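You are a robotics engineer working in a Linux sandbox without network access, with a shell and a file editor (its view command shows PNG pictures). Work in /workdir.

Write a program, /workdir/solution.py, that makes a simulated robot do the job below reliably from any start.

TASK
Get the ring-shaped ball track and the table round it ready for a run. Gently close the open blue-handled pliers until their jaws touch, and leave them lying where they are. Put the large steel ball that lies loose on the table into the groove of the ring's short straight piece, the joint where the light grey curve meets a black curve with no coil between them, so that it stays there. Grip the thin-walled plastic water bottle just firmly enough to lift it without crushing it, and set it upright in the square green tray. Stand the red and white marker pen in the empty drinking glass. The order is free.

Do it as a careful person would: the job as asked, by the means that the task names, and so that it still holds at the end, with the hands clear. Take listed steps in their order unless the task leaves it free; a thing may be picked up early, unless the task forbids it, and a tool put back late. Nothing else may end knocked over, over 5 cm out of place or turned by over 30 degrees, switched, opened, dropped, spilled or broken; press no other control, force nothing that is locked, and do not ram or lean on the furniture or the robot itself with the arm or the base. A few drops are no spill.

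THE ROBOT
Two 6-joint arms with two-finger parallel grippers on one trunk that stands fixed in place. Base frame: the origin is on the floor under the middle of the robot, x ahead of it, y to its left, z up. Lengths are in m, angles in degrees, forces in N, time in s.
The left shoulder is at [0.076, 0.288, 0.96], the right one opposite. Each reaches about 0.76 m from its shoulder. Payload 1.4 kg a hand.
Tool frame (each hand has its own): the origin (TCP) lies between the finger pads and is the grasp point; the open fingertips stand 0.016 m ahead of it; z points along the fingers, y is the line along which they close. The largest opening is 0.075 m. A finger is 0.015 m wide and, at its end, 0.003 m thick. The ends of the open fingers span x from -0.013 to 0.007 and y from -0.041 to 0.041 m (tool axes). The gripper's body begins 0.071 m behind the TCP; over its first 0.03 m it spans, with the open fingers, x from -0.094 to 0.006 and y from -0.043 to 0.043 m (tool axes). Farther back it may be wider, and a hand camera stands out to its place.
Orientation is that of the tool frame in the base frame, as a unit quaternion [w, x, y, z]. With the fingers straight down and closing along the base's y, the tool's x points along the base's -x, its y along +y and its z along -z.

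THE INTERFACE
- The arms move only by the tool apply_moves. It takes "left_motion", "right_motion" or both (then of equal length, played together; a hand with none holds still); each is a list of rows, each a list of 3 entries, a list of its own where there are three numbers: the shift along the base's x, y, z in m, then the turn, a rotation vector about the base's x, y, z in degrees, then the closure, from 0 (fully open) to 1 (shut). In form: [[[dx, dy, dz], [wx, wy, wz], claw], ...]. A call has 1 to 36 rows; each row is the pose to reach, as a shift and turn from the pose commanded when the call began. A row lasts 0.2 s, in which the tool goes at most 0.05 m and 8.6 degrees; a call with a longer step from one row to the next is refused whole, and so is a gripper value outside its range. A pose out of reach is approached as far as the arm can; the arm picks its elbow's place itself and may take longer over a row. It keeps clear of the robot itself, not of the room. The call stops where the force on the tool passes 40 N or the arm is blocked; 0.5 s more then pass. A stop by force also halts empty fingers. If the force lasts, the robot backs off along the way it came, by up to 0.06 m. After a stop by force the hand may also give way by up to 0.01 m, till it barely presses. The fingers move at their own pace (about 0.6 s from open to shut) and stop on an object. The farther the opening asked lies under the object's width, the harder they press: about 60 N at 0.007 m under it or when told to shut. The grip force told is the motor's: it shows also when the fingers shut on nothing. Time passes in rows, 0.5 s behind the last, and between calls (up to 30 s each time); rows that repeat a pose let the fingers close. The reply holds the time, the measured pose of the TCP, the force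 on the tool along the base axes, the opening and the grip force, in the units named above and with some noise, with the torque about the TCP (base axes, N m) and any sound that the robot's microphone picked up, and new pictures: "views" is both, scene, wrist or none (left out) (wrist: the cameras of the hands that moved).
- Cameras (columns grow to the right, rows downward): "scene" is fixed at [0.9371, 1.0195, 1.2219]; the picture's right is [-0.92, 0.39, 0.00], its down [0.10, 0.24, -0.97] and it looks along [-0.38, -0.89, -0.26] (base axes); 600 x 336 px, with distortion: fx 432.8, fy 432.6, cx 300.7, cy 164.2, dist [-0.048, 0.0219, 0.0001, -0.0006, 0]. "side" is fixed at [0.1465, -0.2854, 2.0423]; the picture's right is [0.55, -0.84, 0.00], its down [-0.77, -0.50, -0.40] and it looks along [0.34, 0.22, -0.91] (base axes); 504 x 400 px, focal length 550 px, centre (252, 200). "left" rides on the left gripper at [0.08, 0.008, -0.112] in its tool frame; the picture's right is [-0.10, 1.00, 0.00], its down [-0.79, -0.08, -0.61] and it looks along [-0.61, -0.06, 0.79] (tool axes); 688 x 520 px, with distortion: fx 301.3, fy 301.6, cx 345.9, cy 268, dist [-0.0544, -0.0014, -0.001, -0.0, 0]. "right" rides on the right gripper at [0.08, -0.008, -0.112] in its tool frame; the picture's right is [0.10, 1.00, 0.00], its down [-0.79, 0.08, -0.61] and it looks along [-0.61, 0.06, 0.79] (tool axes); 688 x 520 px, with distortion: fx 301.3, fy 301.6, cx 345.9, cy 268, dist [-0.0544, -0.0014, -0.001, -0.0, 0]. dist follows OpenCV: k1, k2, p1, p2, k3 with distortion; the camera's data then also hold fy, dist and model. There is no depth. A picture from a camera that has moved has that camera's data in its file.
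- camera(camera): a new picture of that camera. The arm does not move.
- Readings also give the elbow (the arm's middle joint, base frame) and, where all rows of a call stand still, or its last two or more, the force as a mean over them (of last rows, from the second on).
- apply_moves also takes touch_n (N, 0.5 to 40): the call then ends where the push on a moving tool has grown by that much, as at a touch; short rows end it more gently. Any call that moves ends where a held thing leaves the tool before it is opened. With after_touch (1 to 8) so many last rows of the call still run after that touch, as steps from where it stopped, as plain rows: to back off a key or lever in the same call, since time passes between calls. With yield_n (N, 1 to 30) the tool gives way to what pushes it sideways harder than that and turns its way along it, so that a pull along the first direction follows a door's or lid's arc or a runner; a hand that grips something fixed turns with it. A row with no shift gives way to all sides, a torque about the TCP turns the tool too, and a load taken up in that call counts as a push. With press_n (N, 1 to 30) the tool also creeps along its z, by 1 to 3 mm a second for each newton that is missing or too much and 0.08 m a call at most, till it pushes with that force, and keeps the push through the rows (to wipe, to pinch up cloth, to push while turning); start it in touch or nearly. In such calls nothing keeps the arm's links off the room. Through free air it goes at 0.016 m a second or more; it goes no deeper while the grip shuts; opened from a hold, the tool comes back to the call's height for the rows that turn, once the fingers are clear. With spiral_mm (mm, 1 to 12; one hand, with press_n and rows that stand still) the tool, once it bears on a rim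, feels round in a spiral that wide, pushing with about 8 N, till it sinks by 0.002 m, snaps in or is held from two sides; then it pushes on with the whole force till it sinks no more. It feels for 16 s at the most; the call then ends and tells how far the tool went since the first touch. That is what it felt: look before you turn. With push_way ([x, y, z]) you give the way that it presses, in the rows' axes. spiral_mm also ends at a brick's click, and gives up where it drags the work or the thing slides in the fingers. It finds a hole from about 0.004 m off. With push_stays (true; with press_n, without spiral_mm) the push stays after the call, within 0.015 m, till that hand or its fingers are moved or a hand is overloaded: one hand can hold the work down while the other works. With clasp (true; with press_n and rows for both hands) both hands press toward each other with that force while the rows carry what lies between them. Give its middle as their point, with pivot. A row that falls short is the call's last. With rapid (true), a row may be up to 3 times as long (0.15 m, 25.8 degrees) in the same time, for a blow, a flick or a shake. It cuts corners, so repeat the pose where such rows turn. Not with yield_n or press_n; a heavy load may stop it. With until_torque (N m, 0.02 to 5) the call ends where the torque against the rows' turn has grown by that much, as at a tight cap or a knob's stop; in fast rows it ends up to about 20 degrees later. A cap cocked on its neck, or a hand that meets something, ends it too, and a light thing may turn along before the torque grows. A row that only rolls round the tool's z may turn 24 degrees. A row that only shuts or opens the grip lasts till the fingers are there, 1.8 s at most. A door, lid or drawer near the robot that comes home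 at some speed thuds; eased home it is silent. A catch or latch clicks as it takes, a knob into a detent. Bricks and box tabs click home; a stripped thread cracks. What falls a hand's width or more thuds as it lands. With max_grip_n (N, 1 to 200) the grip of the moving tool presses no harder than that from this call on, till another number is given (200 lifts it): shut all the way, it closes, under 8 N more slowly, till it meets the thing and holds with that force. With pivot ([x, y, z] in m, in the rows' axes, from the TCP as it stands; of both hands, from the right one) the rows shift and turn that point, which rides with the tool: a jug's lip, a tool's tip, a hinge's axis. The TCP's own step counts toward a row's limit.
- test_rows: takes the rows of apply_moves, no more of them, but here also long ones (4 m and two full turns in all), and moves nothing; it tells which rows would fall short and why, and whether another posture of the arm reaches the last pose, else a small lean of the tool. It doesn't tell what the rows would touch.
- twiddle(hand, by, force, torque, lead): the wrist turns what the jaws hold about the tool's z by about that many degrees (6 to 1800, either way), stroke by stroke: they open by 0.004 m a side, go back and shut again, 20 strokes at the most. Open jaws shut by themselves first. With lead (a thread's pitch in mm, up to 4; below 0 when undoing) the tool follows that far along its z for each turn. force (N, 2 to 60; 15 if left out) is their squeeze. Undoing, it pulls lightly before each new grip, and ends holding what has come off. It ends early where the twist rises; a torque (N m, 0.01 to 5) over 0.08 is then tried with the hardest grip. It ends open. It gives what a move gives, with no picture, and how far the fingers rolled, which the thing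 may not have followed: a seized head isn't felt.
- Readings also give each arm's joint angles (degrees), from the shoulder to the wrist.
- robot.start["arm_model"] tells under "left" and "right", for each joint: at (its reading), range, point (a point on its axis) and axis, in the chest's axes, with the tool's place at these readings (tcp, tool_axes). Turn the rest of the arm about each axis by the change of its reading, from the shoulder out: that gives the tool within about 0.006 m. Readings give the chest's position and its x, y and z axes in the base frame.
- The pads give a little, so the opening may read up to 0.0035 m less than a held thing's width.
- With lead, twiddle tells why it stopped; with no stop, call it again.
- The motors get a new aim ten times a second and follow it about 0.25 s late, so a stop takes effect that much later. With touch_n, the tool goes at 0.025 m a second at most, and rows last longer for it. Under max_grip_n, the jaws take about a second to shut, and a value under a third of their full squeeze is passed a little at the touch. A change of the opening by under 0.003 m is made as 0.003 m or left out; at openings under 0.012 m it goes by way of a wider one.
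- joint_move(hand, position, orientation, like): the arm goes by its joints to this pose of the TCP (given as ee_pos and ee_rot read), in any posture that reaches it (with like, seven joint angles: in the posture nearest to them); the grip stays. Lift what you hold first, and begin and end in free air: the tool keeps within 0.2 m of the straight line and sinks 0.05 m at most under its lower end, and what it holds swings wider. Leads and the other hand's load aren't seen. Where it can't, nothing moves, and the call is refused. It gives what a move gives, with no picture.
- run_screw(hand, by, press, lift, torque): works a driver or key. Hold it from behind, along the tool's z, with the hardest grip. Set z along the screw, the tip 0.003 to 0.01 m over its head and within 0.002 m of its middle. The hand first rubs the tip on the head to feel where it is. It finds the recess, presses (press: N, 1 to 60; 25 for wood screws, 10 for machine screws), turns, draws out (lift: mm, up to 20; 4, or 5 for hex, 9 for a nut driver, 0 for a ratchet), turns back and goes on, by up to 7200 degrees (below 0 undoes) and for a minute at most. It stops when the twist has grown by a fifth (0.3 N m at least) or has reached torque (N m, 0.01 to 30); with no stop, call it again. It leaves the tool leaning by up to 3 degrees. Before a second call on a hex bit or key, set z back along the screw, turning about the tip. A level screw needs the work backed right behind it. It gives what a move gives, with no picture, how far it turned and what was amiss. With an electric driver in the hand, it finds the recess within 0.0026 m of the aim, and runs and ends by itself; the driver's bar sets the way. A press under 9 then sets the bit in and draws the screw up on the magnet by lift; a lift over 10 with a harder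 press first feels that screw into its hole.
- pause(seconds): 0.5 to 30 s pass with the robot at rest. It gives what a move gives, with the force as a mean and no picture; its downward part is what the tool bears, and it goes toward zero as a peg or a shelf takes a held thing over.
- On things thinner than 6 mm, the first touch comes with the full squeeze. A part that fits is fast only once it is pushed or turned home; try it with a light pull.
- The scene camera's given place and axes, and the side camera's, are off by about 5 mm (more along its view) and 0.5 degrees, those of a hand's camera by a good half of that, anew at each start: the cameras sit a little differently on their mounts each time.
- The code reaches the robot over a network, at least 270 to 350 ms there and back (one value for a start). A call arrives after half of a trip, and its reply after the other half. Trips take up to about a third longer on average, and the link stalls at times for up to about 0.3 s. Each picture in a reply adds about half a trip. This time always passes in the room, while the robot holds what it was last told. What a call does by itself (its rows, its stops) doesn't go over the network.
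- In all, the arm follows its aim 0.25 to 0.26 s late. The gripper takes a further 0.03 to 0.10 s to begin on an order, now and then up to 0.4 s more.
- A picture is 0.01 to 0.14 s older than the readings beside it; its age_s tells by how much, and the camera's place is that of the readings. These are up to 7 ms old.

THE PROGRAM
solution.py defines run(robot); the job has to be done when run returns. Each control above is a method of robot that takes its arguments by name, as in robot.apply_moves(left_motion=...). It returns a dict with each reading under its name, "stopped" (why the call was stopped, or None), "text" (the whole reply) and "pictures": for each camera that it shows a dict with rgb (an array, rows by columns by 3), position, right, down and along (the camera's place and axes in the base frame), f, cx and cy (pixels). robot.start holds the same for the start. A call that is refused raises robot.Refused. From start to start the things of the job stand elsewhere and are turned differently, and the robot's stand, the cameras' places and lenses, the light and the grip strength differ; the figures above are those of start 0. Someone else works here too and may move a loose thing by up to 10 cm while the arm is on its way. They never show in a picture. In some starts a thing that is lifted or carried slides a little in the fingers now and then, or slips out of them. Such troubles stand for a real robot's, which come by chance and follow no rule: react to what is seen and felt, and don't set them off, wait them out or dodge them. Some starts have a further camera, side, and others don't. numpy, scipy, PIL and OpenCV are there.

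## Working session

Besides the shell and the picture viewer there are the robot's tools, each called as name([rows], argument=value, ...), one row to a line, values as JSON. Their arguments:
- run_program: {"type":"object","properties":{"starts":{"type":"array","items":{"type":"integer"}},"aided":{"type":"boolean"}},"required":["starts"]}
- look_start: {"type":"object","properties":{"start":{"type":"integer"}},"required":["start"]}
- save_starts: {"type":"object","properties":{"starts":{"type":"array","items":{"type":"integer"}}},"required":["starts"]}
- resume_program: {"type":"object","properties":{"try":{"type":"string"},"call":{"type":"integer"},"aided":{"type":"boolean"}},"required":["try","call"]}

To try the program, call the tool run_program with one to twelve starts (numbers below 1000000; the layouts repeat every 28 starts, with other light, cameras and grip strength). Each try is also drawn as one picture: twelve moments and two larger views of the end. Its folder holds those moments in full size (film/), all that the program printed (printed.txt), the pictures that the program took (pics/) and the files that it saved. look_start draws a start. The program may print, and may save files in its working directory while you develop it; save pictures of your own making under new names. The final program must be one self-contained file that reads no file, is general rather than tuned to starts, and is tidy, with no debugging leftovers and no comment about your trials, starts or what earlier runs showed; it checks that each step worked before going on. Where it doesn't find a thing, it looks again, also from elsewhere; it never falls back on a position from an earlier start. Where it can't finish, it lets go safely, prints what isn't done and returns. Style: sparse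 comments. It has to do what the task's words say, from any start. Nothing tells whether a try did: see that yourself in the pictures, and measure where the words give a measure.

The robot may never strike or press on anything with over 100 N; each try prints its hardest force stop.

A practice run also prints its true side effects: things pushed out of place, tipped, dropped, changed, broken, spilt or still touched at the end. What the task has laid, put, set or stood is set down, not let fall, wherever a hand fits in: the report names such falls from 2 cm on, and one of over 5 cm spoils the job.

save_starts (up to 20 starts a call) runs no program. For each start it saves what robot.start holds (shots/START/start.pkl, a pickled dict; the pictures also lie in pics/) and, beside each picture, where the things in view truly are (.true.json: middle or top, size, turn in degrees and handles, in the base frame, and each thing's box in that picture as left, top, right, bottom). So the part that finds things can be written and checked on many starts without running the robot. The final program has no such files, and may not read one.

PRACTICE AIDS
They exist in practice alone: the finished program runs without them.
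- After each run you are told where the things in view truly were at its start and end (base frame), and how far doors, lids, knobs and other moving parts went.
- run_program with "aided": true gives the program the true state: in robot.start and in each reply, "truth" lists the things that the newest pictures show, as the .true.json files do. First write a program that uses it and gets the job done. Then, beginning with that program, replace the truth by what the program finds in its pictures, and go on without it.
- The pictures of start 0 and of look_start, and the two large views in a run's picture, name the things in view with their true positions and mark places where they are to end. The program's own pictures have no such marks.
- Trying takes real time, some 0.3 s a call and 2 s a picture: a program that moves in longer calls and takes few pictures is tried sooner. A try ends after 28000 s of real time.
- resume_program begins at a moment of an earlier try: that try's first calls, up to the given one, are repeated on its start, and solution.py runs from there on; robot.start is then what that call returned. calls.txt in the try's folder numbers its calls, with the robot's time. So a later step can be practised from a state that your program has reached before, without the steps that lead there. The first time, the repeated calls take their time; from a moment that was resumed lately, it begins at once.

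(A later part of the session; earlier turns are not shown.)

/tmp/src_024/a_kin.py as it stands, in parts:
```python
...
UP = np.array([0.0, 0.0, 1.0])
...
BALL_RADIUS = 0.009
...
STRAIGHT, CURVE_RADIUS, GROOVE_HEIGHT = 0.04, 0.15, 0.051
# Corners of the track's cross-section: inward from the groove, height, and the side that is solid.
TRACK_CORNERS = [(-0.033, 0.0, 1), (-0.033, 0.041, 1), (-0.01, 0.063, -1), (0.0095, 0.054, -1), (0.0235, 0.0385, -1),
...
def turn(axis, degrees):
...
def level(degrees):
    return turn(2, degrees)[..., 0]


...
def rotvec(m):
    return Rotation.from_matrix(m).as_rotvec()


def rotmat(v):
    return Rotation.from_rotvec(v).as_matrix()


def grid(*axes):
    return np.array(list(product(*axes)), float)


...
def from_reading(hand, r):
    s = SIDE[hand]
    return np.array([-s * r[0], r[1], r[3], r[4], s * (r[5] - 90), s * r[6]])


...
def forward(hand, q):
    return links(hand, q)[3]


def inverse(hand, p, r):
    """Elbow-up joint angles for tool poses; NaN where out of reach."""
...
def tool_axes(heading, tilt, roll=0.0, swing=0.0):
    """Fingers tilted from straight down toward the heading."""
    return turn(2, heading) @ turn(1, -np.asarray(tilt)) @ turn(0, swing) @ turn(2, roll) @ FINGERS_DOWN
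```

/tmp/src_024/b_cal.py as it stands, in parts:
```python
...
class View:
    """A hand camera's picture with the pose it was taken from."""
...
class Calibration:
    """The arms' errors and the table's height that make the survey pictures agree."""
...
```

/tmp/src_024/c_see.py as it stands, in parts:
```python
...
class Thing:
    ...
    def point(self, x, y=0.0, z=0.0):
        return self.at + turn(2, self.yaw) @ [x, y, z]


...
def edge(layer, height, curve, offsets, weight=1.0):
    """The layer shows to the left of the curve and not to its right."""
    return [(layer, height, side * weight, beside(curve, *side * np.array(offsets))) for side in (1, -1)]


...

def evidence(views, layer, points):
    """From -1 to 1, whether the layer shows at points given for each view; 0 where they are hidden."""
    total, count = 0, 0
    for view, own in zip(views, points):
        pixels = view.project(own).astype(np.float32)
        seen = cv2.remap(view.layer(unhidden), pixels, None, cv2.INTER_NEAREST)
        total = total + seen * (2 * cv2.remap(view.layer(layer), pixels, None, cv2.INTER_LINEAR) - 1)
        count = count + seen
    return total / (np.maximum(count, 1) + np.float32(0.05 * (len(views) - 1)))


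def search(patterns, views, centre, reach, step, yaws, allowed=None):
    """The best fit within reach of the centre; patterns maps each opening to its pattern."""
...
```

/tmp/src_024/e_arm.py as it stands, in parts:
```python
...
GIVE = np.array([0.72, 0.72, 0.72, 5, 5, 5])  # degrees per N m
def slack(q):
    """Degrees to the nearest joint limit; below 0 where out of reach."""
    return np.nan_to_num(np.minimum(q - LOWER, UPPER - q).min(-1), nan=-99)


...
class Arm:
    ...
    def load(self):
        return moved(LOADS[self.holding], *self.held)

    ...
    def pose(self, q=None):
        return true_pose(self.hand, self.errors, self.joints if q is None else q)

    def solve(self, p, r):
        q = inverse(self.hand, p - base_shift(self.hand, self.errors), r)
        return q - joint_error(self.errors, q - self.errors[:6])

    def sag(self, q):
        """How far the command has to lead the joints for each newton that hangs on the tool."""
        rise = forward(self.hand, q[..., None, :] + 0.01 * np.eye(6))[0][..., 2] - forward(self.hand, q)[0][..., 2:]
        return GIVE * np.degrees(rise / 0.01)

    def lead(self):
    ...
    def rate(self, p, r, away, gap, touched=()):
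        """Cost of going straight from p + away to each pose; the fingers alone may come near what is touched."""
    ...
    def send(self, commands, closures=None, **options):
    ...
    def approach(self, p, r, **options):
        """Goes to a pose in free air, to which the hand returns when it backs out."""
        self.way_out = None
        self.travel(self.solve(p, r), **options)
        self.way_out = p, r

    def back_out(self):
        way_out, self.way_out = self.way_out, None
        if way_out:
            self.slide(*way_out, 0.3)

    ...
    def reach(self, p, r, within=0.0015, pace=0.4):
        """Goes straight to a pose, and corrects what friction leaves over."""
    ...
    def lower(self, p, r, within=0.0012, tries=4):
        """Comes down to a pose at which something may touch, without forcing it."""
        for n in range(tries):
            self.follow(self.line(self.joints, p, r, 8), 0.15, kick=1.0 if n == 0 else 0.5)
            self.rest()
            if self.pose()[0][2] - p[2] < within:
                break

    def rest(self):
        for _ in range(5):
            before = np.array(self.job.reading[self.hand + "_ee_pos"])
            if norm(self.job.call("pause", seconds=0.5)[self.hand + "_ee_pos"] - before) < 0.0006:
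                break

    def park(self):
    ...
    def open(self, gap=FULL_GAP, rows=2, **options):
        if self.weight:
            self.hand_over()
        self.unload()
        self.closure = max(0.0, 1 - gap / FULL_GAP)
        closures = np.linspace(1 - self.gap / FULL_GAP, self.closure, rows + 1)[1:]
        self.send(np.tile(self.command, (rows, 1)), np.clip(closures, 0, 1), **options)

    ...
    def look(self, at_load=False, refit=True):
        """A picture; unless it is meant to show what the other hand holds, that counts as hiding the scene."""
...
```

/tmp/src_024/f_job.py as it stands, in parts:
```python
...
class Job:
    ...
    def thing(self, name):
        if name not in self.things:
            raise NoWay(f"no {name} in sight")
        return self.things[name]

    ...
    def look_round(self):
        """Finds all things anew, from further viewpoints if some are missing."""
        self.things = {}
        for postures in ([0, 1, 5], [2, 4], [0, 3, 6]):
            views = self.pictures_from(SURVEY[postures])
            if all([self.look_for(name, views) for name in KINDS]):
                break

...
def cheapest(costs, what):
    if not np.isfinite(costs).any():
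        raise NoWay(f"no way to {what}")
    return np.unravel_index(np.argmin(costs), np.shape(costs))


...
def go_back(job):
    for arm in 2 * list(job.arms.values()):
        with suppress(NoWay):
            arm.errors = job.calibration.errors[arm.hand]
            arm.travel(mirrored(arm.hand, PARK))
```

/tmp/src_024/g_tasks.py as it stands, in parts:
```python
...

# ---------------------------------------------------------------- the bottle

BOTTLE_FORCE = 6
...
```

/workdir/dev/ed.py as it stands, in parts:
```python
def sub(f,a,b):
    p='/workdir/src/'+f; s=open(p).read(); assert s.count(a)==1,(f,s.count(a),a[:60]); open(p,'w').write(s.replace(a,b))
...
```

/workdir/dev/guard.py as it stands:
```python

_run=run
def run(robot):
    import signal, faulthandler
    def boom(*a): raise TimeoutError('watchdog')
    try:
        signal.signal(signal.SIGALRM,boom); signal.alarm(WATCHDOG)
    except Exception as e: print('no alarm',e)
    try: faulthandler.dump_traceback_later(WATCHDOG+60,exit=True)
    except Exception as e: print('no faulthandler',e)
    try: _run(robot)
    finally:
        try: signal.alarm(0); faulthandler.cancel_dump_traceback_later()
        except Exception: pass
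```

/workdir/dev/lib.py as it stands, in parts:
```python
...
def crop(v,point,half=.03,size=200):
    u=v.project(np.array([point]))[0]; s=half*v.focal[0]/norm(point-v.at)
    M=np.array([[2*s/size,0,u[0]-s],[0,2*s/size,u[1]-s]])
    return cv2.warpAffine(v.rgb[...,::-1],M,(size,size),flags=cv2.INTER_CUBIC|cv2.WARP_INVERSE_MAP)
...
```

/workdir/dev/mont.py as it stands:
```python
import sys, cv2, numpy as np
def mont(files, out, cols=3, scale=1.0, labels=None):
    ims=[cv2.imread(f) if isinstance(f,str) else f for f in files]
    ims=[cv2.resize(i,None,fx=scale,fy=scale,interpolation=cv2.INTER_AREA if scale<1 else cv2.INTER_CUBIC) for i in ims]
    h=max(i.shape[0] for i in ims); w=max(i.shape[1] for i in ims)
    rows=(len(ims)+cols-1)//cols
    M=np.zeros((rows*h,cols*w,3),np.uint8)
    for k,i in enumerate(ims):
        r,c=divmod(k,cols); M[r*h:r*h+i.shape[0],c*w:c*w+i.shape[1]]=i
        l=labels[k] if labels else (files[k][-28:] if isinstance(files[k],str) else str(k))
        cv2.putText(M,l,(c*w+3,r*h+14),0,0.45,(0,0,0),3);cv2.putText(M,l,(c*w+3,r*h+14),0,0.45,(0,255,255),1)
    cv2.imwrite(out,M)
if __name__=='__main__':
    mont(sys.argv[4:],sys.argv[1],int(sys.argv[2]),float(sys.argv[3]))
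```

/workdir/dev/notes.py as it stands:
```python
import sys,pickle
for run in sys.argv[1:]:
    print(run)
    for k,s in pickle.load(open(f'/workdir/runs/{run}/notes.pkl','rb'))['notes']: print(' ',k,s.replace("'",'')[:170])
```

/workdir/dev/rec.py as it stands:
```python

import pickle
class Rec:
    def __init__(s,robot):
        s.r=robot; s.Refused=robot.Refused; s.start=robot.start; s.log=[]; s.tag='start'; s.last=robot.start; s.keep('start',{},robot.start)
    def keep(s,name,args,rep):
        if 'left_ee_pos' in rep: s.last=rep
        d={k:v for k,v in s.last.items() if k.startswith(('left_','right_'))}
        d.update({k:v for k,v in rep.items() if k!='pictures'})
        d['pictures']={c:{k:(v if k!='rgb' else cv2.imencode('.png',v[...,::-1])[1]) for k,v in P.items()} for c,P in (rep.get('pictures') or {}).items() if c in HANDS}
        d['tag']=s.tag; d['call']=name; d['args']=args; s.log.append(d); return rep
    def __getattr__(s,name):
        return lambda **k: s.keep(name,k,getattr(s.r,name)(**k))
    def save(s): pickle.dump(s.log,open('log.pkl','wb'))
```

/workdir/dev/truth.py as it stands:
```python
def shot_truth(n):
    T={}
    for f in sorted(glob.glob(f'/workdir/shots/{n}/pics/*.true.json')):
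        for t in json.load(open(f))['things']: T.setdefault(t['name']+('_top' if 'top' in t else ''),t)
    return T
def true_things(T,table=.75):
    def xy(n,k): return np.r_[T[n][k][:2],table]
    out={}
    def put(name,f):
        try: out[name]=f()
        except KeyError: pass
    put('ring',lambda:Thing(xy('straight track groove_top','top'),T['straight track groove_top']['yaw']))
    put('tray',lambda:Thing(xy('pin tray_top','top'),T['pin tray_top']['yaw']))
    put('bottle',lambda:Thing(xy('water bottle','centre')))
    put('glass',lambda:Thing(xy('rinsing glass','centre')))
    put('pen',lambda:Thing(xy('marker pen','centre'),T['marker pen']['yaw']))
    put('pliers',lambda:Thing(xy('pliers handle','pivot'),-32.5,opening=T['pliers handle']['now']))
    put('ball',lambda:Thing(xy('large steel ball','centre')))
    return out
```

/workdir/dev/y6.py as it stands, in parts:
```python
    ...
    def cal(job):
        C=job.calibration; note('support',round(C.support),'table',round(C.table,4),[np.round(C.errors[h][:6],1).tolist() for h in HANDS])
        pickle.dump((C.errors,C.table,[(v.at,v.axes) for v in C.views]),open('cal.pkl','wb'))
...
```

```bash
cd /workdir && cat dev/z3.py; echo ------; sed -n 1,30p dev/y3.py; echo -----; cat dev/build.sh; python3 dev/notes.py 024_start891457 | cut -c1-150 | head -40
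```

```text
WATCHDOG=900
def run(robot):
    L=pickle.load(open('/workdir/runs/021_start1010/log.pkl','rb')); rows=L[213]['args']['right_motion']
    def show(tag,rep):
        b=[t for t in rep['truth'] if 'bottle' in t['name'] and 'centre' in t]
        print(tag,'t',rep['time'],np.round(np.array(rep['right_ee_pos'])*1e3).astype(int),rep['right_finger_gap'],rep['right_grip_force'],b[0]['centre'] if b else '',(rep['stopped'] or '')[8:65]); return rep
    back=[[(np.array(r[0])-rows[-1][0]).tolist(),(np.array(r[1])-rows[-1][1]).tolist(),1.0] for r in rows[::-1]+[[[0,0,0],[0,0,0],1]]]
    for force in (14,4,3,2,1.5):
        for _ in range(3): rep=robot.apply_moves(right_motion=[[[0,0,0],[0,0,0],1.0]]*4,max_grip_n=force)
        show('grip %s'%force,rep)
        if show('lift',robot.apply_moves(right_motion=rows))['stopped']: break
        if show('wait',robot.pause(seconds=8))['stopped']: break
        if show('down',robot.apply_moves(right_motion=back))['stopped']: break
        robot.apply_moves(right_motion=[[[0,0,0],[0,0,0],0.0]]*5)
------
WATCHDOG=600
def run(robot):
    import traceback
    b=Rec(robot)
    try:
        job=restore(b,'012_start2',137); arm=job.arms['left']; b.tag='press'; arm.look(); job.call('pause',seconds=.5)
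        print([t for t in job.reading['truth'] if 'ball' in t['name'] or 'straight' in t['name']])
        ring=job.things['ring']; r=turn(2,ring.yaw)@turn(0,-12)@tool_axes(0,15); ball=ring.point(-.003,.0015,.059)
        arm.open(.005); p=ball-(.009+.016)*r[:,2]
        arm.reach(p-.015*r[:,2],r); arm.lower(p,r); arm.look()
        for k in range(5):
            q=arm.solve(arm.pose(arm.command)[0]+.012*r[:,2],arm.pose(arm.command)[1]); arm.send(np.linspace(arm.command,q,6)[1:]); arm.rest()
            print(k,job.reading['left_mean force'],arm.pose()[0],tru(job,'large steel ball'),tru(job,'straight track groove'))
        arm.look()
        arm.send(np.linspace(arm.command,arm.solve(p-.04*r[:,2],r),12)[1:]); arm.look(); job.call('pause',seconds=.5); print(tru(job,'large steel ball'))
        arm.park()
        arm,p,r,away=plan_bottle(job); arm.open(); arm.approach(p+away,r); p=p+centre_on_lid(arm,job.thing('bottle'))
        for share in (.5,0): arm.reach(p+share*away,r,within=.002,pace=.2)
        for f in (4,6,8,10,12,15,18,21,25,30,35,40,50):
            arm.squeeze(f); print(f,arm.gap,job.reading['right_grip_force'],[l for l in job.reading['text'].split('\n') if not l.startswith(('left','right','time','chest'))],[{k:v for k,v in t.items() if k not in('box','name','foot_top_z','centre')} for t in job.reading['truth'] if t['name']=='water bottle'])
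        arm.look(); arm.open(); arm.back_out(); arm.look()
    except Exception: traceback.print_exc()
    finally: b.save()
-----
#!/bin/bash
# usage: dev/build.sh dev/main.py
cd /workdir; cat src/*.py dev/rec.py "$@" dev/guard.py > solution.py; python3 -c "import ast;ast.parse(open('/workdir/solution.py').read())" && echo built
024_start891457
  51 support 561 table 0.7494 [[-0.2, -0.1, 0.2, -0.1, -0.7, 2.0], [0.3, 0.2, 0.4, 2.8, -1.8, -0.1]]
  79 round {ring: 0.87, tray: 0.54, bottle: 0.53, glass: 0.74, pen: 0.74, pliers: 0.6, ball: 0.74} open 24
  79 > close_pliers
  83    close pliers 0.7 [0. 0.] 0.0
  87    close pliers 0.72 [ 2.4 -3.2] 0.0
  124 round {ring: 0.87, tray: 0.54, bottle: 0.54, glass: 0.75, pen: 0.73, pliers: 0.6, ball: 0.73} open -2
  124 > seat_ball
  128    close ball 0.82 [-0.8 -1.6] 0.0
  132    close ball 0.77 [ 3.2 -1.6] 0.0
  187 round {ring: 0.87, tray: 0.54, bottle: 0.53, glass: 0.75, pen: 0.74, pliers: 0.61, seated b: 0.9} open -2
  187 > move_bottle
  258 round {ring: 0.87, tray: 0.41, bottle: 0.71, glass: 0.75, pen: 0.74, pliers: 0.61, seated b: 0.9} open -2
  258 > stand_pen
  263    close pen 0.78 [-0.  0.] 1.0
  274    close pen 0.79 [ 0. -0.] -1.0
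  298    close glass 0.49 [0. 0.] 0.0
  340 round {ring: 0.86, tray: 0.41, bottle: 0.7, glass: 0.63, standing: 0.59, pliers: 0.59, seated b: 0.93} open -2
  340 all done
```

```bash
cd /workdir && sed -n 1,45p dev/y6.py | cut -c1-200; grep -n "def job_at" -A22 dev/lib.py; sed -n 183,192p runs/024_start891457/calls.txt
```

```text
WATCHDOG=4200
_main=run
def run(robot):
    import traceback
    b=Rec(robot); notes=[]; pr=print
    def note(*a): notes.append((len(b.log),' '.join(map(str,a))))
    globals()['print']=lambda *a:(note(*a),pr(len(b.log),*a))
    def wrap(o,name,after):
        f=getattr(o,name)
        def g(s,*a,**k):
            b.tag={'calibrate':'view','look_round':'round'}[name]; f(s,*a,**k); after(s)
        setattr(o,name,g)
    def cal(job):
        C=job.calibration; note('support',round(C.support),'table',round(C.table,4),[np.round(C.errors[h][:6],1).tolist() for h in HANDS])
        pickle.dump((C.errors,C.table,[(v.at,v.axes) for v in C.views]),open('cal.pkl','wb'))
    rounds=[]
    def rnd(job):
        note('round',{k[:8]:round(float(t.score),2) for k,t in job.things.items()},'open',job.things.get('pliers',Thing(0)).opening)
        rounds.append((len(b.log),{k:dict(vars(t),at=t.at.copy()) for k,t in job.things.items()}))
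    wrap(Job,'calibrate',cal); wrap(Job,'look_round',rnd)
    for step,(done,do) in list(STEPS.items()):
        def g(job,do=do):
            b.tag=do.__name__; note('>',b.tag); do(job)
        STEPS[step]=(done,g)
    for name in ('bottle_slid','pen_slid','tray_in_place','turn_pen','fetch_bottle'):
        def g(*a,f=globals()[name],name=name):
            out=f(*a)
            if bool(out)!=(name=='tray_in_place'): print('  ',name,out)
            return out
        globals()[name]=g
    fa=Job.find_again
    def g(s,name,w): fa(s,name,w); print('   found again',name)
    Job.find_again=g
    db=Job.doubt
    def g3(s,name): out=db(s,name); print('   doubt',name,out); return out
    Job.doubt=g3
    lk=Arm.look; poses=[]
    def g2(s,*a,**k):
        v=lk(s,*a,**k)
        if s.job.calibration: poses.append((len(b.log)-1,v.at,v.axes,v.errors,getattr(v,'support',-1),v.in_front))
        return v
    Arm.look=g2
    fc=find_close
    def g4(name,view,old):
        new=fc(name,view,old)
50:def job_at(run,k):
51-    "a Job as it stood after the last round before call k (no robot)"
52-    import types
53-    V,N,R,L=opened(run); E,table,_=pickle.load(open(f'/workdir/runs/{run}/cal.pkl','rb'))
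54-    job=Job(types.SimpleNamespace(start=L[k])); job.things=things_at(R,k)
55-    job.calibration=types.SimpleNamespace(table=table,errors=E)
56-    for h,a in job.arms.items(): a.errors=E[h]
57-    return job,V,L
183 448.9 s apply_moves
184 450.3 s pause
185 450.6 s camera
186 455.8 s apply_moves
187 466.1 s apply_moves
188 471.2 s apply_moves
189 472.5 s pause
190 472.9 s camera
191 474.7 s pause
192 475.0 s camera
```

```bash
cd /workdir && cat > dev/z4.py <<'E'
WATCHDOG=600
def restore2(b,run,k):
    job=Job(b); L=pickle.load(open(f'/workdir/runs/{run}/log.pkl','rb')); V=[]
    for d in L[:k]:
        A=d['args']
        for c,P in d['pictures'].items():
            if d['tag']=='view': P=dict(P); P['rgb']=cv2.imdecode(P['rgb'],1)[...,::-1]; V.append(View(c,P,d))
        if d['call']=='joint_move': job.arms[A['hand']].command=from_reading(A['hand'],A['like'])
        for h,a in job.arms.items():
            if h+'_motion' in A:
                s,w,a.closure=A[h+'_motion'][-1]; p,r=forward(h,a.command); a.command=inverse(h,p+s,rotmat(np.radians(w))@r)
                if d.get('stopped'): a.command=from_reading(h,d[h+'_joint angles'])
    C=Calibration.__new__(Calibration); C.errors,C.table,P=pickle.load(open(f'/workdir/runs/{run}/cal.pkl','rb')); C.views=V[-14:]
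    for v,(a,r) in zip(C.views,P): v.at,v.axes,v.errors=a,r,C.errors[v.hand]
    job.calibration=C
    for h,a in job.arms.items(): a.errors=C.errors[h]
    R=pickle.load(open(f'/workdir/runs/{run}/notes.pkl','rb'))['rounds']
    job.things={n:Thing(**t) for n,t in [r for r in R if r[0]<=k][-1][1].items()}
    for a in job.arms.values(): a.park()
    return job
def tru(job,name): return [(t.get('centre',t.get('top')),t.get('yaw')) for t in job.reading['truth'] if t['name']==name]
def run(robot):
    import traceback
    b=Rec(robot)
    try:
        job=restore2(b,'024_start891457',187); arm=job.arms['left']; b.tag='press'
        ring=job.things['ring']; ball=job.things['seated ball'].at+BALL_RADIUS*UP
        ball=ring.point((ball-ring.at)@level(ring.yaw),.0017,.0593)
        r=turn(2,ring.yaw)@turn(0,-12)@tool_axes(0,14)
        arm.open(.006); p=ball-(.0085+.016)*r[:,2]
        arm.approach(p+.04*UP,r); arm.look(); arm.reach(p+.008*UP,r); arm.lower(p,r); arm.look(refit=False); arm.rest()
        def show(f): print(f,np.round(job.reading['left_wrist_force']),np.round((arm.pose()[0]-p)*1e3,1),np.round(np.degrees(rotvec(arm.pose()[1]@r.T)),1),tru(job,'large steel ball'),tru(job,'straight track groove'))
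        show(0); q0=arm.joints; c0=arm.command
        for f in (4,8,12,16,20,24,28,32,36):
            arm.send(np.linspace(arm.command,c0-f*arm.sag(q0),7)[1:]); arm.rest(); show(f)
        arm.look(refit=False)
        arm.send(np.linspace(arm.command,c0,13)[1:]); arm.rest(); show(0)
        arm.back_out(); arm.look(); arm.rest(); show('out')
    except Exception: traceback.print_exc()
    finally: b.save()
E
dev/build.sh dev/z4.py
```

```text
built
```

resume_program(try="024_start891457", call=186, aided=true)

```text
start 891457: the program ran to its end; ended at 462 s after 3 calls; force stops 0; side effects: none; picture: runs/025_start891457/film.png
truly, at the start (base frame, m): pliers handle middle [0.409, -0.009, 0.755], turned to 25.0 degrees (shut 0.0, open 30.0); large steel ball middle [0.542, 0.092, 0.759], turned -178.0 degrees; straight track groove top [0.655, 0.192, 0.791], turned -10.0 degrees; water bottle middle [0.772, 0.001, 0.856], turned 172.0 degrees; pin tray top [0.601, -0.163, 0.752], turned -135.0 degrees; marker pen middle [0.516, -0.064, 0.759], turned -135.0 degrees; rinsing glass middle [0.631, 0.052, 0.796], turned 21.0 degrees; long-nose pliers middle [0.446, 0.021, 0.755], turned -45.0 degrees; speckled track curve middle [0.554, 0.266, 0.787], turned -135.0 degrees; steel ball middle [0.514, 0.376, 0.798], turned -135.0 degrees; coil lead middle [0.483, 0.424, 0.796]; taped coil middle [0.517, 0.4, 0.789], turned -98.0 degrees; sensor wire middle [0.581, 0.366, 0.791]; sensor wire middle [0.581, 0.379, 0.792]; pin tray middle [0.601, -0.163, 0.76], turned -135.0 degrees; straight track piece middle [0.654, 0.187, 0.781], turned -10.0 degrees
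truly, at the end (base frame, m): pliers handle middle [0.409, 0.003, 0.755], turned to -0.0 degrees (shut 0.0, open 30.0); large steel ball middle [0.654, 0.192, 0.809], turned -156.0 degrees; straight track groove top [0.655, 0.191, 0.791], turned -10.0 degrees; water bottle middle [0.772, 0.001, 0.856], turned 172.0 degrees; pin tray top [0.601, -0.163, 0.752], turned -135.0 degrees; marker pen middle [0.516, -0.064, 0.759], turned -135.0 degrees; rinsing glass middle [0.631, 0.052, 0.796], turned 21.0 degrees; coil lead middle [0.483, 0.424, 0.796]; steel ball middle [0.514, 0.376, 0.798], turned -135.0 degrees; taped coil middle [0.517, 0.4, 0.789], turned -98.0 degrees; speckled track curve middle [0.554, 0.266, 0.787], turned -135.0 degrees; sensor wire middle [0.46, 0.597, 0.754]; sensor wire middle [0.468, 0.597, 0.755]; coil lead middle [0.489, 0.61, 0.754]; coil lead middle [0.478, 0.617, 0.752]; charcoal track curve middle [0.596, 0.519, 0.783], turned -135.0 degrees
truly, parts that move: pliers handle turns from 0 (shut) to 30 (open) degrees: 25 at the start, -0 to 25 on the way, -0 at the end
Traceback (most recent call last):
  File "solution.py", line 1838, in run
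    arm.approach(p+.04*UP,r); arm.look(); arm.reach(p+.008*UP,r); arm.lower(p,r); arm.look(refit=False); arm.rest()
    ~~~~~~~~~~~~^^^^^^^^^^^^
  File "solution.py", line 1048, in approach
    self.travel(self.solve(p, r), **options)
    ~~~~~~~~~~~^^^^^^^^^^^^^^^^^^^^^^^^^^^^^
  File "solution.py", line 1042, in travel
    for leg in self.route(goal, **options):
               ~~~~~~~~~~^^^^^^^^^^^^^^^^^
  File "solution.py", line 950, in route
    raise NoWay(f"out of the {self.hand} arm's reach")
<run_path>.NoWay: out of the left arm's reach
```

```bash
cd /workdir && python3 - <<'E'
s=open('dev/z4.py').read()
s=s.replace("""        r=turn(2,ring.yaw)@turn(0,-12)@tool_axes(0,14)
""","""        for tilt in range(10,50,2):
            r=turn(2,ring.yaw)@turn(0,-14)@tool_axes(0,tilt); q=arm.solve(ball-.0245*r[:,2]+np.array([[0],[.025]])*UP,r)
            if slack(q).min()>3 and q[:,2].min()>42: break
        print('tilt',tilt,np.round(q[0]))
""").replace("p+.04*UP","p+.025*UP")
open('dev/z4.py','w').write(s)
E
dev/build.sh dev/z4.py
```

```text
built
```

resume_program(try="024_start891457", call=186, aided=true)

```text
start 891457: the program ran to its end; ended at 507 s after 30 calls; force stops 0; side effects: track link is still touched; picture: runs/026_start891457/film.png
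truly, at the start (base frame, m): pliers handle middle [0.409, -0.009, 0.755], turned to 25.0 degrees (shut 0.0, open 30.0); large steel ball middle [0.542, 0.092, 0.759], turned -178.0 degrees; straight track groove top [0.655, 0.192, 0.791], turned -10.0 degrees; water bottle middle [0.772, 0.001, 0.856], turned 172.0 degrees; pin tray top [0.601, -0.163, 0.752], turned -135.0 degrees; marker pen middle [0.516, -0.064, 0.759], turned -135.0 degrees; rinsing glass middle [0.631, 0.052, 0.796], turned 21.0 degrees; long-nose pliers middle [0.446, 0.021, 0.755], turned -45.0 degrees; speckled track curve middle [0.554, 0.266, 0.787], turned -135.0 degrees; steel ball middle [0.514, 0.376, 0.798], turned -135.0 degrees; coil lead middle [0.483, 0.424, 0.796]; taped coil middle [0.517, 0.4, 0.789], turned -98.0 degrees; sensor wire middle [0.581, 0.366, 0.791]; sensor wire middle [0.581, 0.379, 0.792]; pin tray middle [0.601, -0.163, 0.76], turned -135.0 degrees; straight track piece middle [0.654, 0.187, 0.781], turned -10.0 degrees
truly, at the end (base frame, m): pliers handle middle [0.409, 0.003, 0.755], turned to -0.0 degrees (shut 0.0, open 30.0); large steel ball middle [0.668, 0.194, 0.809], turned -67.0 degrees; straight track groove top [0.67, 0.192, 0.791], turned -8.0 degrees; water bottle middle [0.772, 0.001, 0.856], turned 172.0 degrees; pin tray top [0.601, -0.163, 0.752], turned -135.0 degrees; marker pen middle [0.516, -0.064, 0.759], turned -135.0 degrees; rinsing glass middle [0.631, 0.052, 0.796], turned 21.0 degrees; straight track piece middle [0.669, 0.187, 0.782], turned -8.0 degrees; wire offcut middle [0.614, 0.291, 0.75], turned -135.0 degrees; speckled track curve middle [0.553, 0.266, 0.787], turned -136.0 degrees; wire offcut middle [0.607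, 0.333, 0.75], turned -135.0 degrees; jumper pin middle [0.701, 0.333, 0.766], turned -81.0 degrees; jumper pin middle [0.696, 0.338, 0.766], turned -81.0 degrees; silver track curve middle [0.787, 0.222, 0.786], turned -133.0 degrees; jumper pin middle [0.698, 0.342, 0.766], turned -81.0 degrees; photodiode middle [0.743, 0.312, 0.753], turned -135.0 degrees
truly, parts that move: pliers handle turns from 0 (shut) to 30 (open) degrees: 25 at the start, -0 to 25 on the way, -0 at the end
tilt 32 [ -6.  63.  48.  36. -13.   2.]
0 [-6.  0.  4.] [ 1.2 -0.4  1.6] [-0.2 -0.2 -0.1] [([0.657, 0.191, 0.809], -154.0)] [([0.657, 0.189, 0.791], -9.0)]
4 [0. 0. 3.] [ -7.9   1.7 -20.8] [0.4 2.4 0.1] [([0.664, 0.194, 0.809], -60.0)] [([0.666, 0.193, 0.791], -11.0)]
8 [ 1. -0.  8.] [ -7.9   1.7 -22.2] [0.4 2.5 0.1] [([0.664, 0.194, 0.809], -62.0)] [([0.667, 0.193, 0.791], -11.0)]
12 [ 0. -0. 11.] [ -8.4   1.8 -23.8] [ 0.5  2.7 -0. ] [([0.664, 0.194, 0.809], -64.0)] [([0.667, 0.193, 0.791], -11.0)]
16 [ 0.  0. 14.] [-10.2   1.8 -25.8] [ 0.5  2.9 -0.1] [([0.664, 0.195, 0.809], -67.0)] [([0.667, 0.193, 0.791], -11.0)]
Traceback (most recent call last):
  File "solution.py", line 1845, in run
    arm.send(np.linspace(arm.command,c0-f*arm.sag(q0),7)[1:]); arm.rest(); show(f)
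    ~~~~~~~~^^^^^^^^^^^^^^^^^^^^^^^^^^^^^^^^^^^^^^^^^^^^^^^^^
  File "solution.py", line 1017, in send
    raise Failed(f"the {self.hand} arm {stopped}")
<run_path>.Failed: the left arm stopped in row 6 (left hand): the arm was blocked (hand on something outside); the commanded pose is now the measured one
```

```bash
cd /workdir && cat > /tmp/st.py <<'E'
import pickle,glob,numpy as np
R=[]
for f in sorted(glob.glob('runs/0[12]*/log.pkl')):
    if f[5:8] in('013','025','026'): continue
    L=pickle.load(open(f,'rb'))
    for d in L[::-1]:
        T={t['name']:t for t in d.get('truth') or []}
        if 'large steel ball' in T and 'straight track groove' in T:
            b,g=T['large steel ball'],T['straight track groove']; a=np.radians(g['yaw']); e=np.array(b['centre'])-g['top']
            if b['centre'][2]>.79: R.append([e[0]*np.cos(a)+e[1]*np.sin(a),-e[0]*np.sin(a)+e[1]*np.cos(a),b['centre'][2]-.75,g['top'][2]-.75])
            break
R=np.array(R)*1e3; print(len(R),R.mean(0).round(2),R.std(0).round(2),R.min(0).round(1),R.max(0).round(1))
print(np.unique(R[:,2].round(),return_counts=True))
for r in R[np.argsort(R[:,0])][::3]: print(r[:3].round(1),end=' ')
E
python3 /tmp/st.py; python3 - <<'E'
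import json,glob
seen={}
for f in glob.glob('/workdir/shots/0/pics/*.true.json')+glob.glob('/workdir/shots/0/*.true.json'):
    d=json.load(open(f))
    L=d if isinstance(d,list) else d.get('things',d)
    for t in L:
        if any(w in t['name'] for w in('track','ball','tray','groove')): seen[t['name']]={k:v for k,v in t.items() if k!='box'}
print()
for v in seen.values(): print(v)
E
```

```text
67 [-3.18  1.38 59.24 41.  ] [2.45 0.43 0.43 0.  ] [-14.5   0.4  59.   41. ] [ 0.8  2.4 60.  41. ]
(array([59., 60.]), array([51, 16]))
[-14.5   1.5  60. ] [-7.2  0.8 60. ] [-5.4  2.2 59. ] [-5.3  1.2 60. ] [-4.3  1.3 59. ] [-4.3  1.3 59. ] [-4.3  1.3 59. ] [-4.3  1.3 60. ] [-3.3  1.4 59. ] [-3.3  1.4 59. ] [-3.3  1.5 59. ] [-3.3  1.5 60. ] [-3.3  1.5 59. ] [-3.1  0.5 59. ] [-2.3  1.6 59. ] [-2.3  1.7 60. ] [-1.3  1.8 59. ] [-1.3  1.8 59. ] [-1.2  0.8 59. ] [-1.1  0.8 59. ] [-0.2  1.  59. ] [-0.2  1.  59. ] [ 0.8  1.1 59. ] 
{'name': 'large steel ball', 'centre': [0.569, 0.082, 0.759], 'size': [0.018, 0.018, 0.018], 'yaw': 27.0, 'tilt': 0, 'foot_top_z': [0.75, 0.768]}
{'name': 'straight track groove', 'top': [0.655, 0.192, 0.791], 'size': [0.04, 0.017], 'yaw': -10.0}
{'name': 'pin tray', 'centre': [0.601, -0.163, 0.76], 'size': [0.1, 0.1, 0.02], 'yaw': -135.0, 'tilt': 0, 'foot_top_z': [0.75, 0.77]}
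{'name': 'speckled track curve', 'centre': [0.554, 0.266, 0.787], 'size': [0.108, 0.252, 0.074], 'yaw': -135.0, 'tilt': 0, 'foot_top_z': [0.75, 0.824]}
```

```bash
cd /workdir && cat > /tmp/st2.py <<'E'
import pickle,glob,numpy as np,os
for f in sorted(glob.glob('runs/02[0134]*/log.pkl')):
    L=pickle.load(open(f,'rb')); N=pickle.load(open(f.replace('log','notes'),'rb'))
    for d in L[::-1]:
        T={t['name']:t for t in d.get('truth') or []}
        if 'large steel ball' in T and 'straight track groove' in T:
            b,g=T['large steel ball'],T['straight track groove']; a=np.radians(g['yaw']); e=np.array(b['centre'])-g['top']
            along=(e[0]*np.cos(a)+e[1]*np.sin(a))*1e3
            k=[r[0] for r in N['rounds'] if 'seated ball' in r[1]]
            if g['top'][0]<.6 or along<-6: print(f[5:-8],g['top'],round(along,1),k[:1])
            break
E
python3 /tmp/st2.py
```

```text
020_start149 [0.583, 0.187, 0.791] -0.3 [186]
021_start1010 [0.584, 0.19, 0.791] -3.3 [191]
021_start194 [0.584, 0.192, 0.791] -4.3 [203]
021_start2022 [0.69, 0.153, 0.791] -6.4 [216]
023_start458397 [0.585, 0.195, 0.791] 0.8 [188]
023_start862136 [0.619, 0.226, 0.791] -7.2 [188]
023_start96554 [0.584, 0.192, 0.791] -1.2 [195]
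024_start862136 [0.619, 0.224, 0.791] -7.4 [195]
```

```bash
cd /workdir && python3 - <<'E'
s=open('dev/z4.py').read()
s=s.replace("'024_start891457',187","'023_start458397',188")
s=s.replace("range(10,50,2)","range(0,50,2)").replace("turn(0,-14)@tool_axes(0,tilt)","turn(0,-10)@tool_axes(0,tilt,90)").replace("ball-.0245*r[:,2]","ball-.0235*r[:,2]")
s=s.replace("arm.open(.006); p=ball-(.0085+.016)*r[:,2]","arm.open(.010); p=ball-(.0075+.016)*r[:,2]")
s=s.replace("for f in (4,8,12,16,20,24,28,32,36):","for f in (2,4,8,12,16,20,24,28,32):")
open('dev/z4.py','w').write(s)
E
dev/build.sh dev/z4.py; sed -n 186,189p runs/023_start458397/calls.txt
```

```text
built
186 480.1 s camera
187 485.5 s apply_moves
188 496.6 s apply_moves
189 500.5 s apply_moves
```

resume_program(try="023_start458397", call=187, aided=true)

```text
start 458397: the program ran to its end; ended at 551 s after 38 calls; force stops 0; side effects: ball big is still touched; picture: runs/027_start458397/film.png
truly, at the start (base frame, m): pliers handle middle [0.339, -0.009, 0.755], turned to 25.0 degrees (shut 0.0, open 30.0); large steel ball middle [0.494, 0.106, 0.759], turned -177.0 degrees; straight track groove top [0.584, 0.192, 0.791], turned -10.0 degrees; water bottle middle [0.718, -0.103, 0.856], turned 149.0 degrees; pin tray top [0.53, -0.163, 0.752], turned -135.0 degrees; marker pen middle [0.354, -0.076, 0.759], turned 131.0 degrees; rinsing glass middle [0.624, -0.049, 0.796], turned 128.0 degrees; pin tray middle [0.53, -0.163, 0.76], turned -135.0 degrees; long-nose pliers middle [0.375, 0.021, 0.755], turned -45.0 degrees; speckled track curve middle [0.483, 0.266, 0.787], turned -135.0 degrees; lid middle [0.718, -0.103, 0.96], turned 148.0 degrees; steel ball middle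 [0.443, 0.376, 0.798], turned -135.0 degrees; coil lead middle [0.412, 0.424, 0.796]; taped coil middle [0.446, 0.4, 0.789], turned -98.0 degrees; straight track piece middle [0.583, 0.187, 0.781], turned -10.0 degrees; sensor wire middle [0.51, 0.366, 0.791]
truly, at the end (base frame, m): pliers handle middle [0.338, 0.004, 0.755], turned to -0.0 degrees (shut 0.0, open 30.0); large steel ball middle [0.589, 0.186, 0.801], turned -58.0 degrees; straight track groove top [0.587, 0.186, 0.791], turned -8.0 degrees; water bottle middle [0.718, -0.103, 0.856], turned 149.0 degrees; pin tray top [0.53, -0.163, 0.752], turned -135.0 degrees; marker pen middle [0.354, -0.076, 0.759], turned 131.0 degrees; rinsing glass middle [0.624, -0.049, 0.796], turned 128.0 degrees; straight track piece middle [0.587, 0.182, 0.781], turned -8.0 degrees; speckled track curve middle [0.483, 0.266, 0.787], turned -135.0 degrees; silver track curve middle [0.704, 0.225, 0.786], turned -134.0 degrees; jumper pin middle [0.63, 0.333, 0.766], turned -81.0 degrees; jumper pin middle [0.626, 0.338, 0.766], turned -81.0 degrees; photodiode middle [0.672, 0.312, 0.753], turned -135.0 degrees; jumper wire middle [0.626, 0.357, 0.79]; sensor wire middle [0.703, 0.312, 0.78]; sensor wire middle [0.704, 0.315, 0.78]
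truly, parts that move: pliers handle turns from 0 (shut) to 30 (open) degrees: 25 at the start, -0 to 25 on the way, -0 at the end; tare button slides from 0 (shut) to 2 (open) mm: -0 at the start, -0 to -0 on the way, -0 at the end
tilt 10 [ -4.  61.  50.  61. -10.  86.]
0 [0. 0. 2.] [ 0.1 -0.6  0.3] [-0.  0.  0.] [([0.587, 0.196, 0.809], -32.0)] [([0.585, 0.195, 0.791], -10.0)]
2 [4. 0. 5.] [-0.2 -0.5 -0.2] [-0.3 -0.1 -0. ] [([0.587, 0.196, 0.809], -31.0)] [([0.585, 0.195, 0.791], -10.0)]
4 [-5.  0.  6.] [ 0.1 -0.5 -0.6] [-0.3 -0.2 -0. ] [([0.587, 0.196, 0.808], -30.0)] [([0.585, 0.195, 0.791], -10.0)]
8 [-6. -0.  8.] [-0.5  0.5 -2.4] [-0.3 -0.1 -0. ] [([0.587, 0.195, 0.808], -31.0)] [([0.585, 0.195, 0.791], -10.0)]
12 [-0. -0. 12.] [-0.5  1.3 -5.8] [0.  0.2 0.1] [([0.587, 0.195, 0.805], -43.0)] [([0.585, 0.195, 0.791], -10.0)]
16 [-4.  1. 15.] [-1.3  1.3 -7.2] [0.  0.4 0. ] [([0.587, 0.195, 0.805], -44.0)] [([0.585, 0.194, 0.791], -10.0)]
20 [-2.  1. 19.] [-1.7  0.8 -7.8] [-0.2  0.4  0.1] [([0.587, 0.194, 0.805], -44.0)] [([0.585, 0.194, 0.791], -10.0)]
24 [-1.  1. 22.] [ -3.5   3.3 -14.8] [0.1 1.2 0.3] [([0.588, 0.194, 0.801], -58.0)] [([0.586, 0.194, 0.791], -10.0)]
28 [ 2. -0.  1.] [ 2.  -1.7 -8.2] [-2.1 -0.1  0.2] [([0.589, 0.191, 0.801], -55.0)] [([0.587, 0.191, 0.791], -9.0)]
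Traceback (most recent call last):
  File "solution.py", line 1845, in run
    arm.send(np.linspace(arm.command,c0-f*arm.sag(q0),7)[1:]); arm.rest(); show(f)
    ~~~~~~~~^^^^^^^^^^^^^^^^^^^^^^^^^^^^^^^^^^^^^^^^^^^^^^^^^
  File "solution.py", line 1017, in send
    raise Failed(f"the {self.hand} arm {stopped}")
<run_path>.Failed: the left arm stopped in row 6 (left hand): the arm was blocked (hand on something outside); the commanded pose is now the measured one
```

```bash
cd /workdir
cat > /tmp/tl.py <<'E'
import sys; sys.path.insert(0,'dev')
from lib import *
import json
from truth import *
G={}
for n in range(28):
    T=shot_truth(n)
    T={t['name']:t for t in T} if isinstance(T,list) else T
    g=T.get('straight track groove')
    if g: G.setdefault(tuple(np.round(g['top'][:2],2)),[]).append(n)
for g,ns in sorted(G.items()):
    ball=np.array([*g,.8093]); out=[]
    for el in (45,35,28):
      for lean in (0,15):
        for tilt in range(-10,60):
            r=turn(2,-10)@turn(0,-lean)@tool_axes(0,tilt,90); q=inverse('left',ball-.023*r[:,2],r)
            if slack(q)>3 and q[2]>el: break
        out.append(tilt)
    print(g,ns,out)
E
OMP_NUM_THREADS=1 python3 /tmp/tl.py
```

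```text
Traceback (most recent call last):
  File "/tmp/tl.py", line 7, in <module>
    T=shot_truth(n)
  File "/workdir/dev/truth.py", line 3, in shot_truth
    for f in sorted(glob.glob(f'/workdir/shots/{n}/pics/*.true.json')):
                    ^^^^
NameError: name 'glob' is not defined. Did you forget to import 'glob'?
```

```bash
cd /workdir && ls runs/027_start458397/pics | head; python3 - <<'E'
from PIL import Image
import glob
fs=sorted(glob.glob('/workdir/runs/027_start458397/pics/*left*.png'))
print(fs)
ims=[Image.open(f).convert('RGB').crop((230,170,470,370)).resize((720,600),Image.LANCZOS) for f in fs[-2:]]
W=Image.new('RGB',(720*len(ims),600))
for k,i in enumerate(ims): W.paste(i,(720*k,0))
W.save('/tmp/v.png')
E
```

```text
236_left.json
236_left.png
251_left.json
251_left.png
['/workdir/runs/027_start458397/pics/236_left.png', '/workdir/runs/027_start458397/pics/251_left.png']
```

```bash
cd /workdir && cat dev/truth.py | head -12; sed -i 's/^from truth import \*/import glob; exec(open("dev\/truth.py").read())/' /tmp/tl.py; OMP_NUM_THREADS=1 python3 /tmp/tl.py
```

```text
def shot_truth(n):
    T={}
    for f in sorted(glob.glob(f'/workdir/shots/{n}/pics/*.true.json')):
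        for t in json.load(open(f))['things']: T.setdefault(t['name']+('_top' if 'top' in t else ''),t)
    return T
def true_things(T,table=.75):
    def xy(n,k): return np.r_[T[n][k][:2],table]
    out={}
    def put(name,f):
        try: out[name]=f()
        except KeyError: pass
    put('ring',lambda:Thing(xy('straight track groove_top','top'),T['straight track groove_top']['yaw']))
```

View /tmp/v.png

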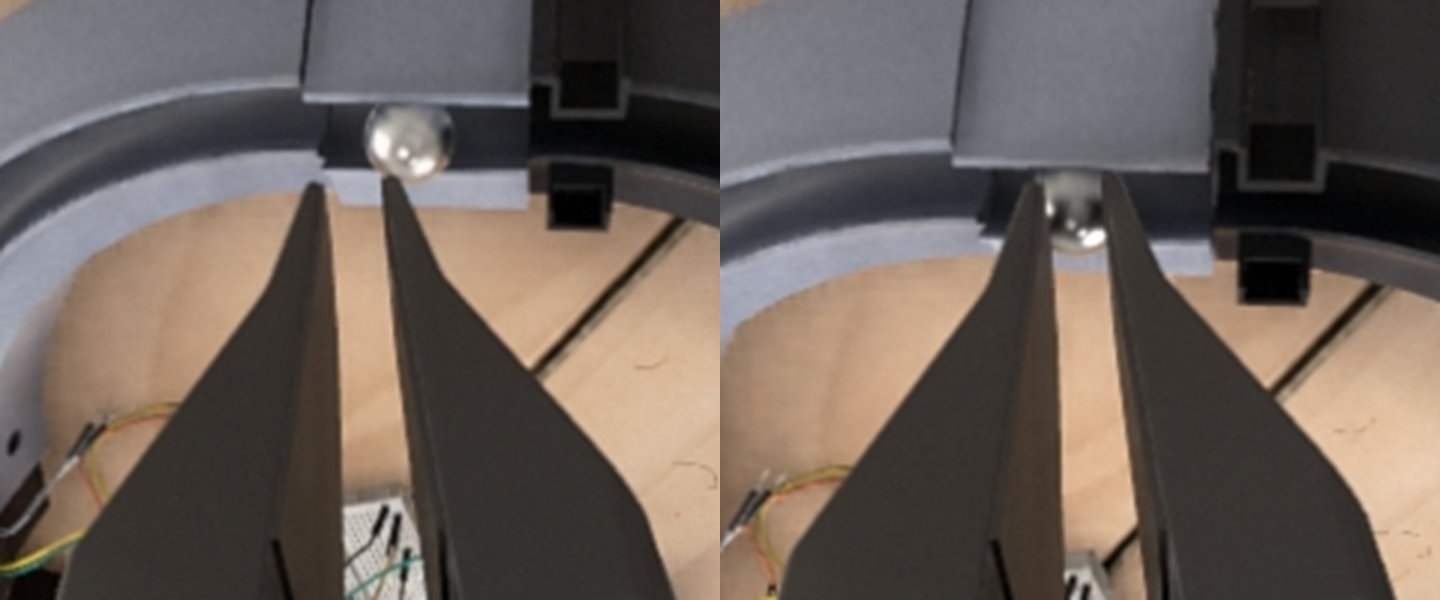

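```bash
cd /workdir && sed -i "s/T.get('straight track groove')/T.get('straight track groove_top')/" /tmp/tl.py; OMP_NUM_THREADS=1 python3 /tmp/tl.py; python3 - <<'E'
import pickle
L=pickle.load(open('/workdir/runs/027_start458397/log.pkl','rb'))
print([(round(d['left_finger_gap']*1e3,1),round(d['left_grip_force'])) for d in L if d['call']=='pause'])
E
```

```text
(np.float64(0.58), np.float64(0.19)) [2, 9, 10, 26] [6, 7, 4, 5, 3, 4]
(np.float64(0.62), np.float64(0.16)) [1, 19, 24] [16, 16, 14, 14, 13, 13]
(np.float64(0.62), np.float64(0.23)) [5, 7, 8, 14, 15, 16] [14, 16, 12, 14, 11, 13]
(np.float64(0.66), np.float64(0.12)) [22, 23] [26, 25, 24, 23, 23, 22]
(np.float64(0.66), np.float64(0.19)) [0, 4, 11, 13, 17, 18, 20, 21, 27] [23, 24, 21, 22, 20, 21]
(np.float64(0.69), np.float64(0.16)) [3, 6, 12, 25] [31, 31, 29, 29, 28, 28]
[(9.0, 0), (9.0, 0), (9.0, 0), (9.0, 0), (9.0, 0), (9.0, 0), (9.0, 1), (9.0, 1), (9.0, 0), (9.2, 0), (9.2, 1), (9.2, 1), (9.5, 3), (9.5, 3), (9.7, 3), (10.1, 7), (9.0, 1)]
```

```bash
cd /workdir && cat dev/ed.py && cat > /tmp/e1.py <<'E'
exec(open('dev/ed.py').read())
sub('src/e_arm.py','''    def sag(self, q):
        """How far the command has to lead the joints for each newton that hangs on the tool."""
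        rise = forward(self.hand, q[..., None, :] + 0.01 * np.eye(6))[0][..., 2] - forward(self.hand, q)[0][..., 2:]
        return GIVE * np.degrees(rise / 0.01)
''','''    def sag(self, q, way=UP):
        """How far the command has to lead the joints for each newton that the tool exerts this way."""
        shifts = forward(self.hand, q[..., None, :] + 0.01 * np.eye(6))[0] - forward(self.hand, q[..., None, :])[0]
        return GIVE * np.degrees(shifts @ way / 0.01)
''')
sub('src/e_arm.py','''    def rest(self):
''','''    def push(self, way, force):
        """Adds a push that swells and ebbs in one call: a call may not end far from its command."""
        swell = np.minimum(1, 1.15 * np.sin(np.linspace(0, np.pi, 31)[1:]))
        self.send(self.command + force * swell[:, None] * self.sag(self.joints, way))
        self.rest()

    def rest(self):
''')
sub('src/c_see.py','''def evidence(views, layer, points):
''','''def mouth_pattern():
    """The ball in the straight piece: a bright break in the dark band between the groove's lips."""
    pattern = [(black, 0.059, -2, grid([-0.005, -0.002, 0.002, 0.005], [0, 0.003])),
               (black, 0.059, 2, grid([-0.012, -0.01, 0.01, 0.012], [0, 0.003]))]
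    for (inward, height), way in zip(LIPS, (1, -1)):
        pattern += edge(black, height, grid(way * np.array([-0.014, -0.011, 0.011, 0.014]), [inward]), (0.0008, 0.002))
    return pattern


def evidence(views, layer, points):
''')
sub('src/a_kin.py','''# Corners of the track's cross-section''','''LIPS = [(-0.0074, 0.063), (0.0094, 0.054)]
# Corners of the track's cross-section''')
sub('src/g_tasks.py','''# ---------------------------------------------------------------- the bottle
''','''def press_ball(job):
    """The ball is a tight fit. It spins on the groove's lips, so two fingertips straddle it along the groove."""
    ring, arms, gap = job.thing("ring"), list(job.arms.values()), 0.012
    tilt = np.arange(0, 45, 2)
    r = turn(2, ring.yaw) @ turn(0, -5) @ tool_axes(0, tilt, 90)
    on_tool = np.array([0.001, 0, 0.023])
    p = ring.point(0, 0.0014, 0.0593) - r @ on_tool
    hand, k = cheapest([arm.rate(p, r, -0.03 * r[..., 2], gap, ["ring", "seated ball"]) + tilt / 5 for arm in arms], "press the ball")
    arm, p, r, way = arms[hand], p[k], r[k], turn(2, ring.yaw) @ turn(1, -0.4 * tilt[k]) @ -UP
    arm.open(gap)
    arm.approach(p - 0.03 * r[:, 2], r)
    ball = search({0: mouth_pattern()}, [arm.look()], ring.at, 0.02, 0.0005, [ring.yaw])
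    print('tilt', tilt[k], 'ball', round(ball.score, 2), np.round((ball.at - ring.at) @ turn(2, ring.yaw) * 1e3, 1), arm.gap)
    p = p + ball.at - ring.at
    arm.reach(p - 0.007 * r[:, 2], r)
    show('near', arm, p)
    arm.lower(p + 0.003 * r[:, 2], r, tries=1)
    show('touch', arm, p)
    arm.send(np.linspace(arm.command, arm.command + 5 * arm.sag(arm.joints, way), 7)[1:])
    arm.rest()
    show('lean', arm, p)
    for force in (10, 18, 24, 28):
        arm.push(way, force)
        show(force, arm, p)
    arm.send(np.linspace(arm.command, arm.joints, 7)[1:])
    arm.back_out()
    arm.look()


# ---------------------------------------------------------------- the bottle
''')
s=open('dev/z4.py').read()
s=s[:s.index('def run(robot)')]
s+='''def show(f,arm,p): job=arm.job; print(f,np.round(job.reading['left_wrist_force']),np.round((arm.pose()[0]-p)*1e3,1),arm.gap,tru(job,'large steel ball'),tru(job,'straight track groove'))
def run(robot):
    import traceback
    b=Rec(robot)
    try:
        job=restore2(b,*CASE); b.tag='press'
        try: press_ball(job)
        finally: go_back(job)
        b.tag='round'; job.look_round(); print({k:round(t.score,2) for k,t in job.things.items()})
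    except Exception: traceback.print_exc()
    finally: b.save(); print([(k,d['stopped'][:70]) for k,d in enumerate(b.log) if d.get('stopped')])
'''
open('dev/z5.py','w').write(s)
E
python3 /tmp/e1.py; python3 dev/notes.py 024_start481463 | grep -m1 "seated" | cut -c1-30; echo "CASE='024_start891457',187" > /tmp/case.py; dev/build.sh dev/z5.py /tmp/case.py
```

```text
def sub(f,a,b):
    p='/workdir/src/'+f; s=open(p).read(); assert s.count(a)==1,(f,s.count(a),a[:60]); open(p,'w').write(s.replace(a,b))
def redef(f,name,new):
    import re
    p='/workdir/src/'+f; s=open(p).read(); m=re.search(r'^( *)def '+name+r'\(',s,re.M); ind=m.group(1)
    e=re.compile(r'\n+(?= {0,%d}\S)'%len(ind)).search(s,s.index('\n',m.end())); end=e.start() if e else len(s.rstrip())
    open(p,'w').write(s[:m.start()]+new.strip('\n')+s[end:])
  215 round {ring: 0.87, tray:
builtTraceback (most recent call last):
  File "/tmp/e1.py", line 2, in <module>
    sub('src/e_arm.py','''    def sag(self, q):
    ~~~^^^^^^^^^^^^^^^^^^^^^^^^^^^^^^^^^^^^^^^^
            """How far the command has to lead the joints for each newton that hangs on the tool."""
            ^^^^^^^^^^^^^^^^^^^^^^^^^^^^^^^^^^^^^^^^^^^^^^^^^^^^^^^^^^^^^^^^^^^^^^^^^^^^^^^^^^^^^^^^
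    ...<5 lines>...
            return GIVE * np.degrees(shifts @ way / 0.01)
            ^^^^^^^^^^^^^^^^^^^^^^^^^^^^^^^^^^^^^^^^^^^^^
    ''')
    ^^^^
  File "<string>", line 2, in sub
FileNotFoundError: [Errno 2] No such file or directory: '/workdir/src/src/e_arm.py'
cat: dev/z5.py: No such file or directory
```

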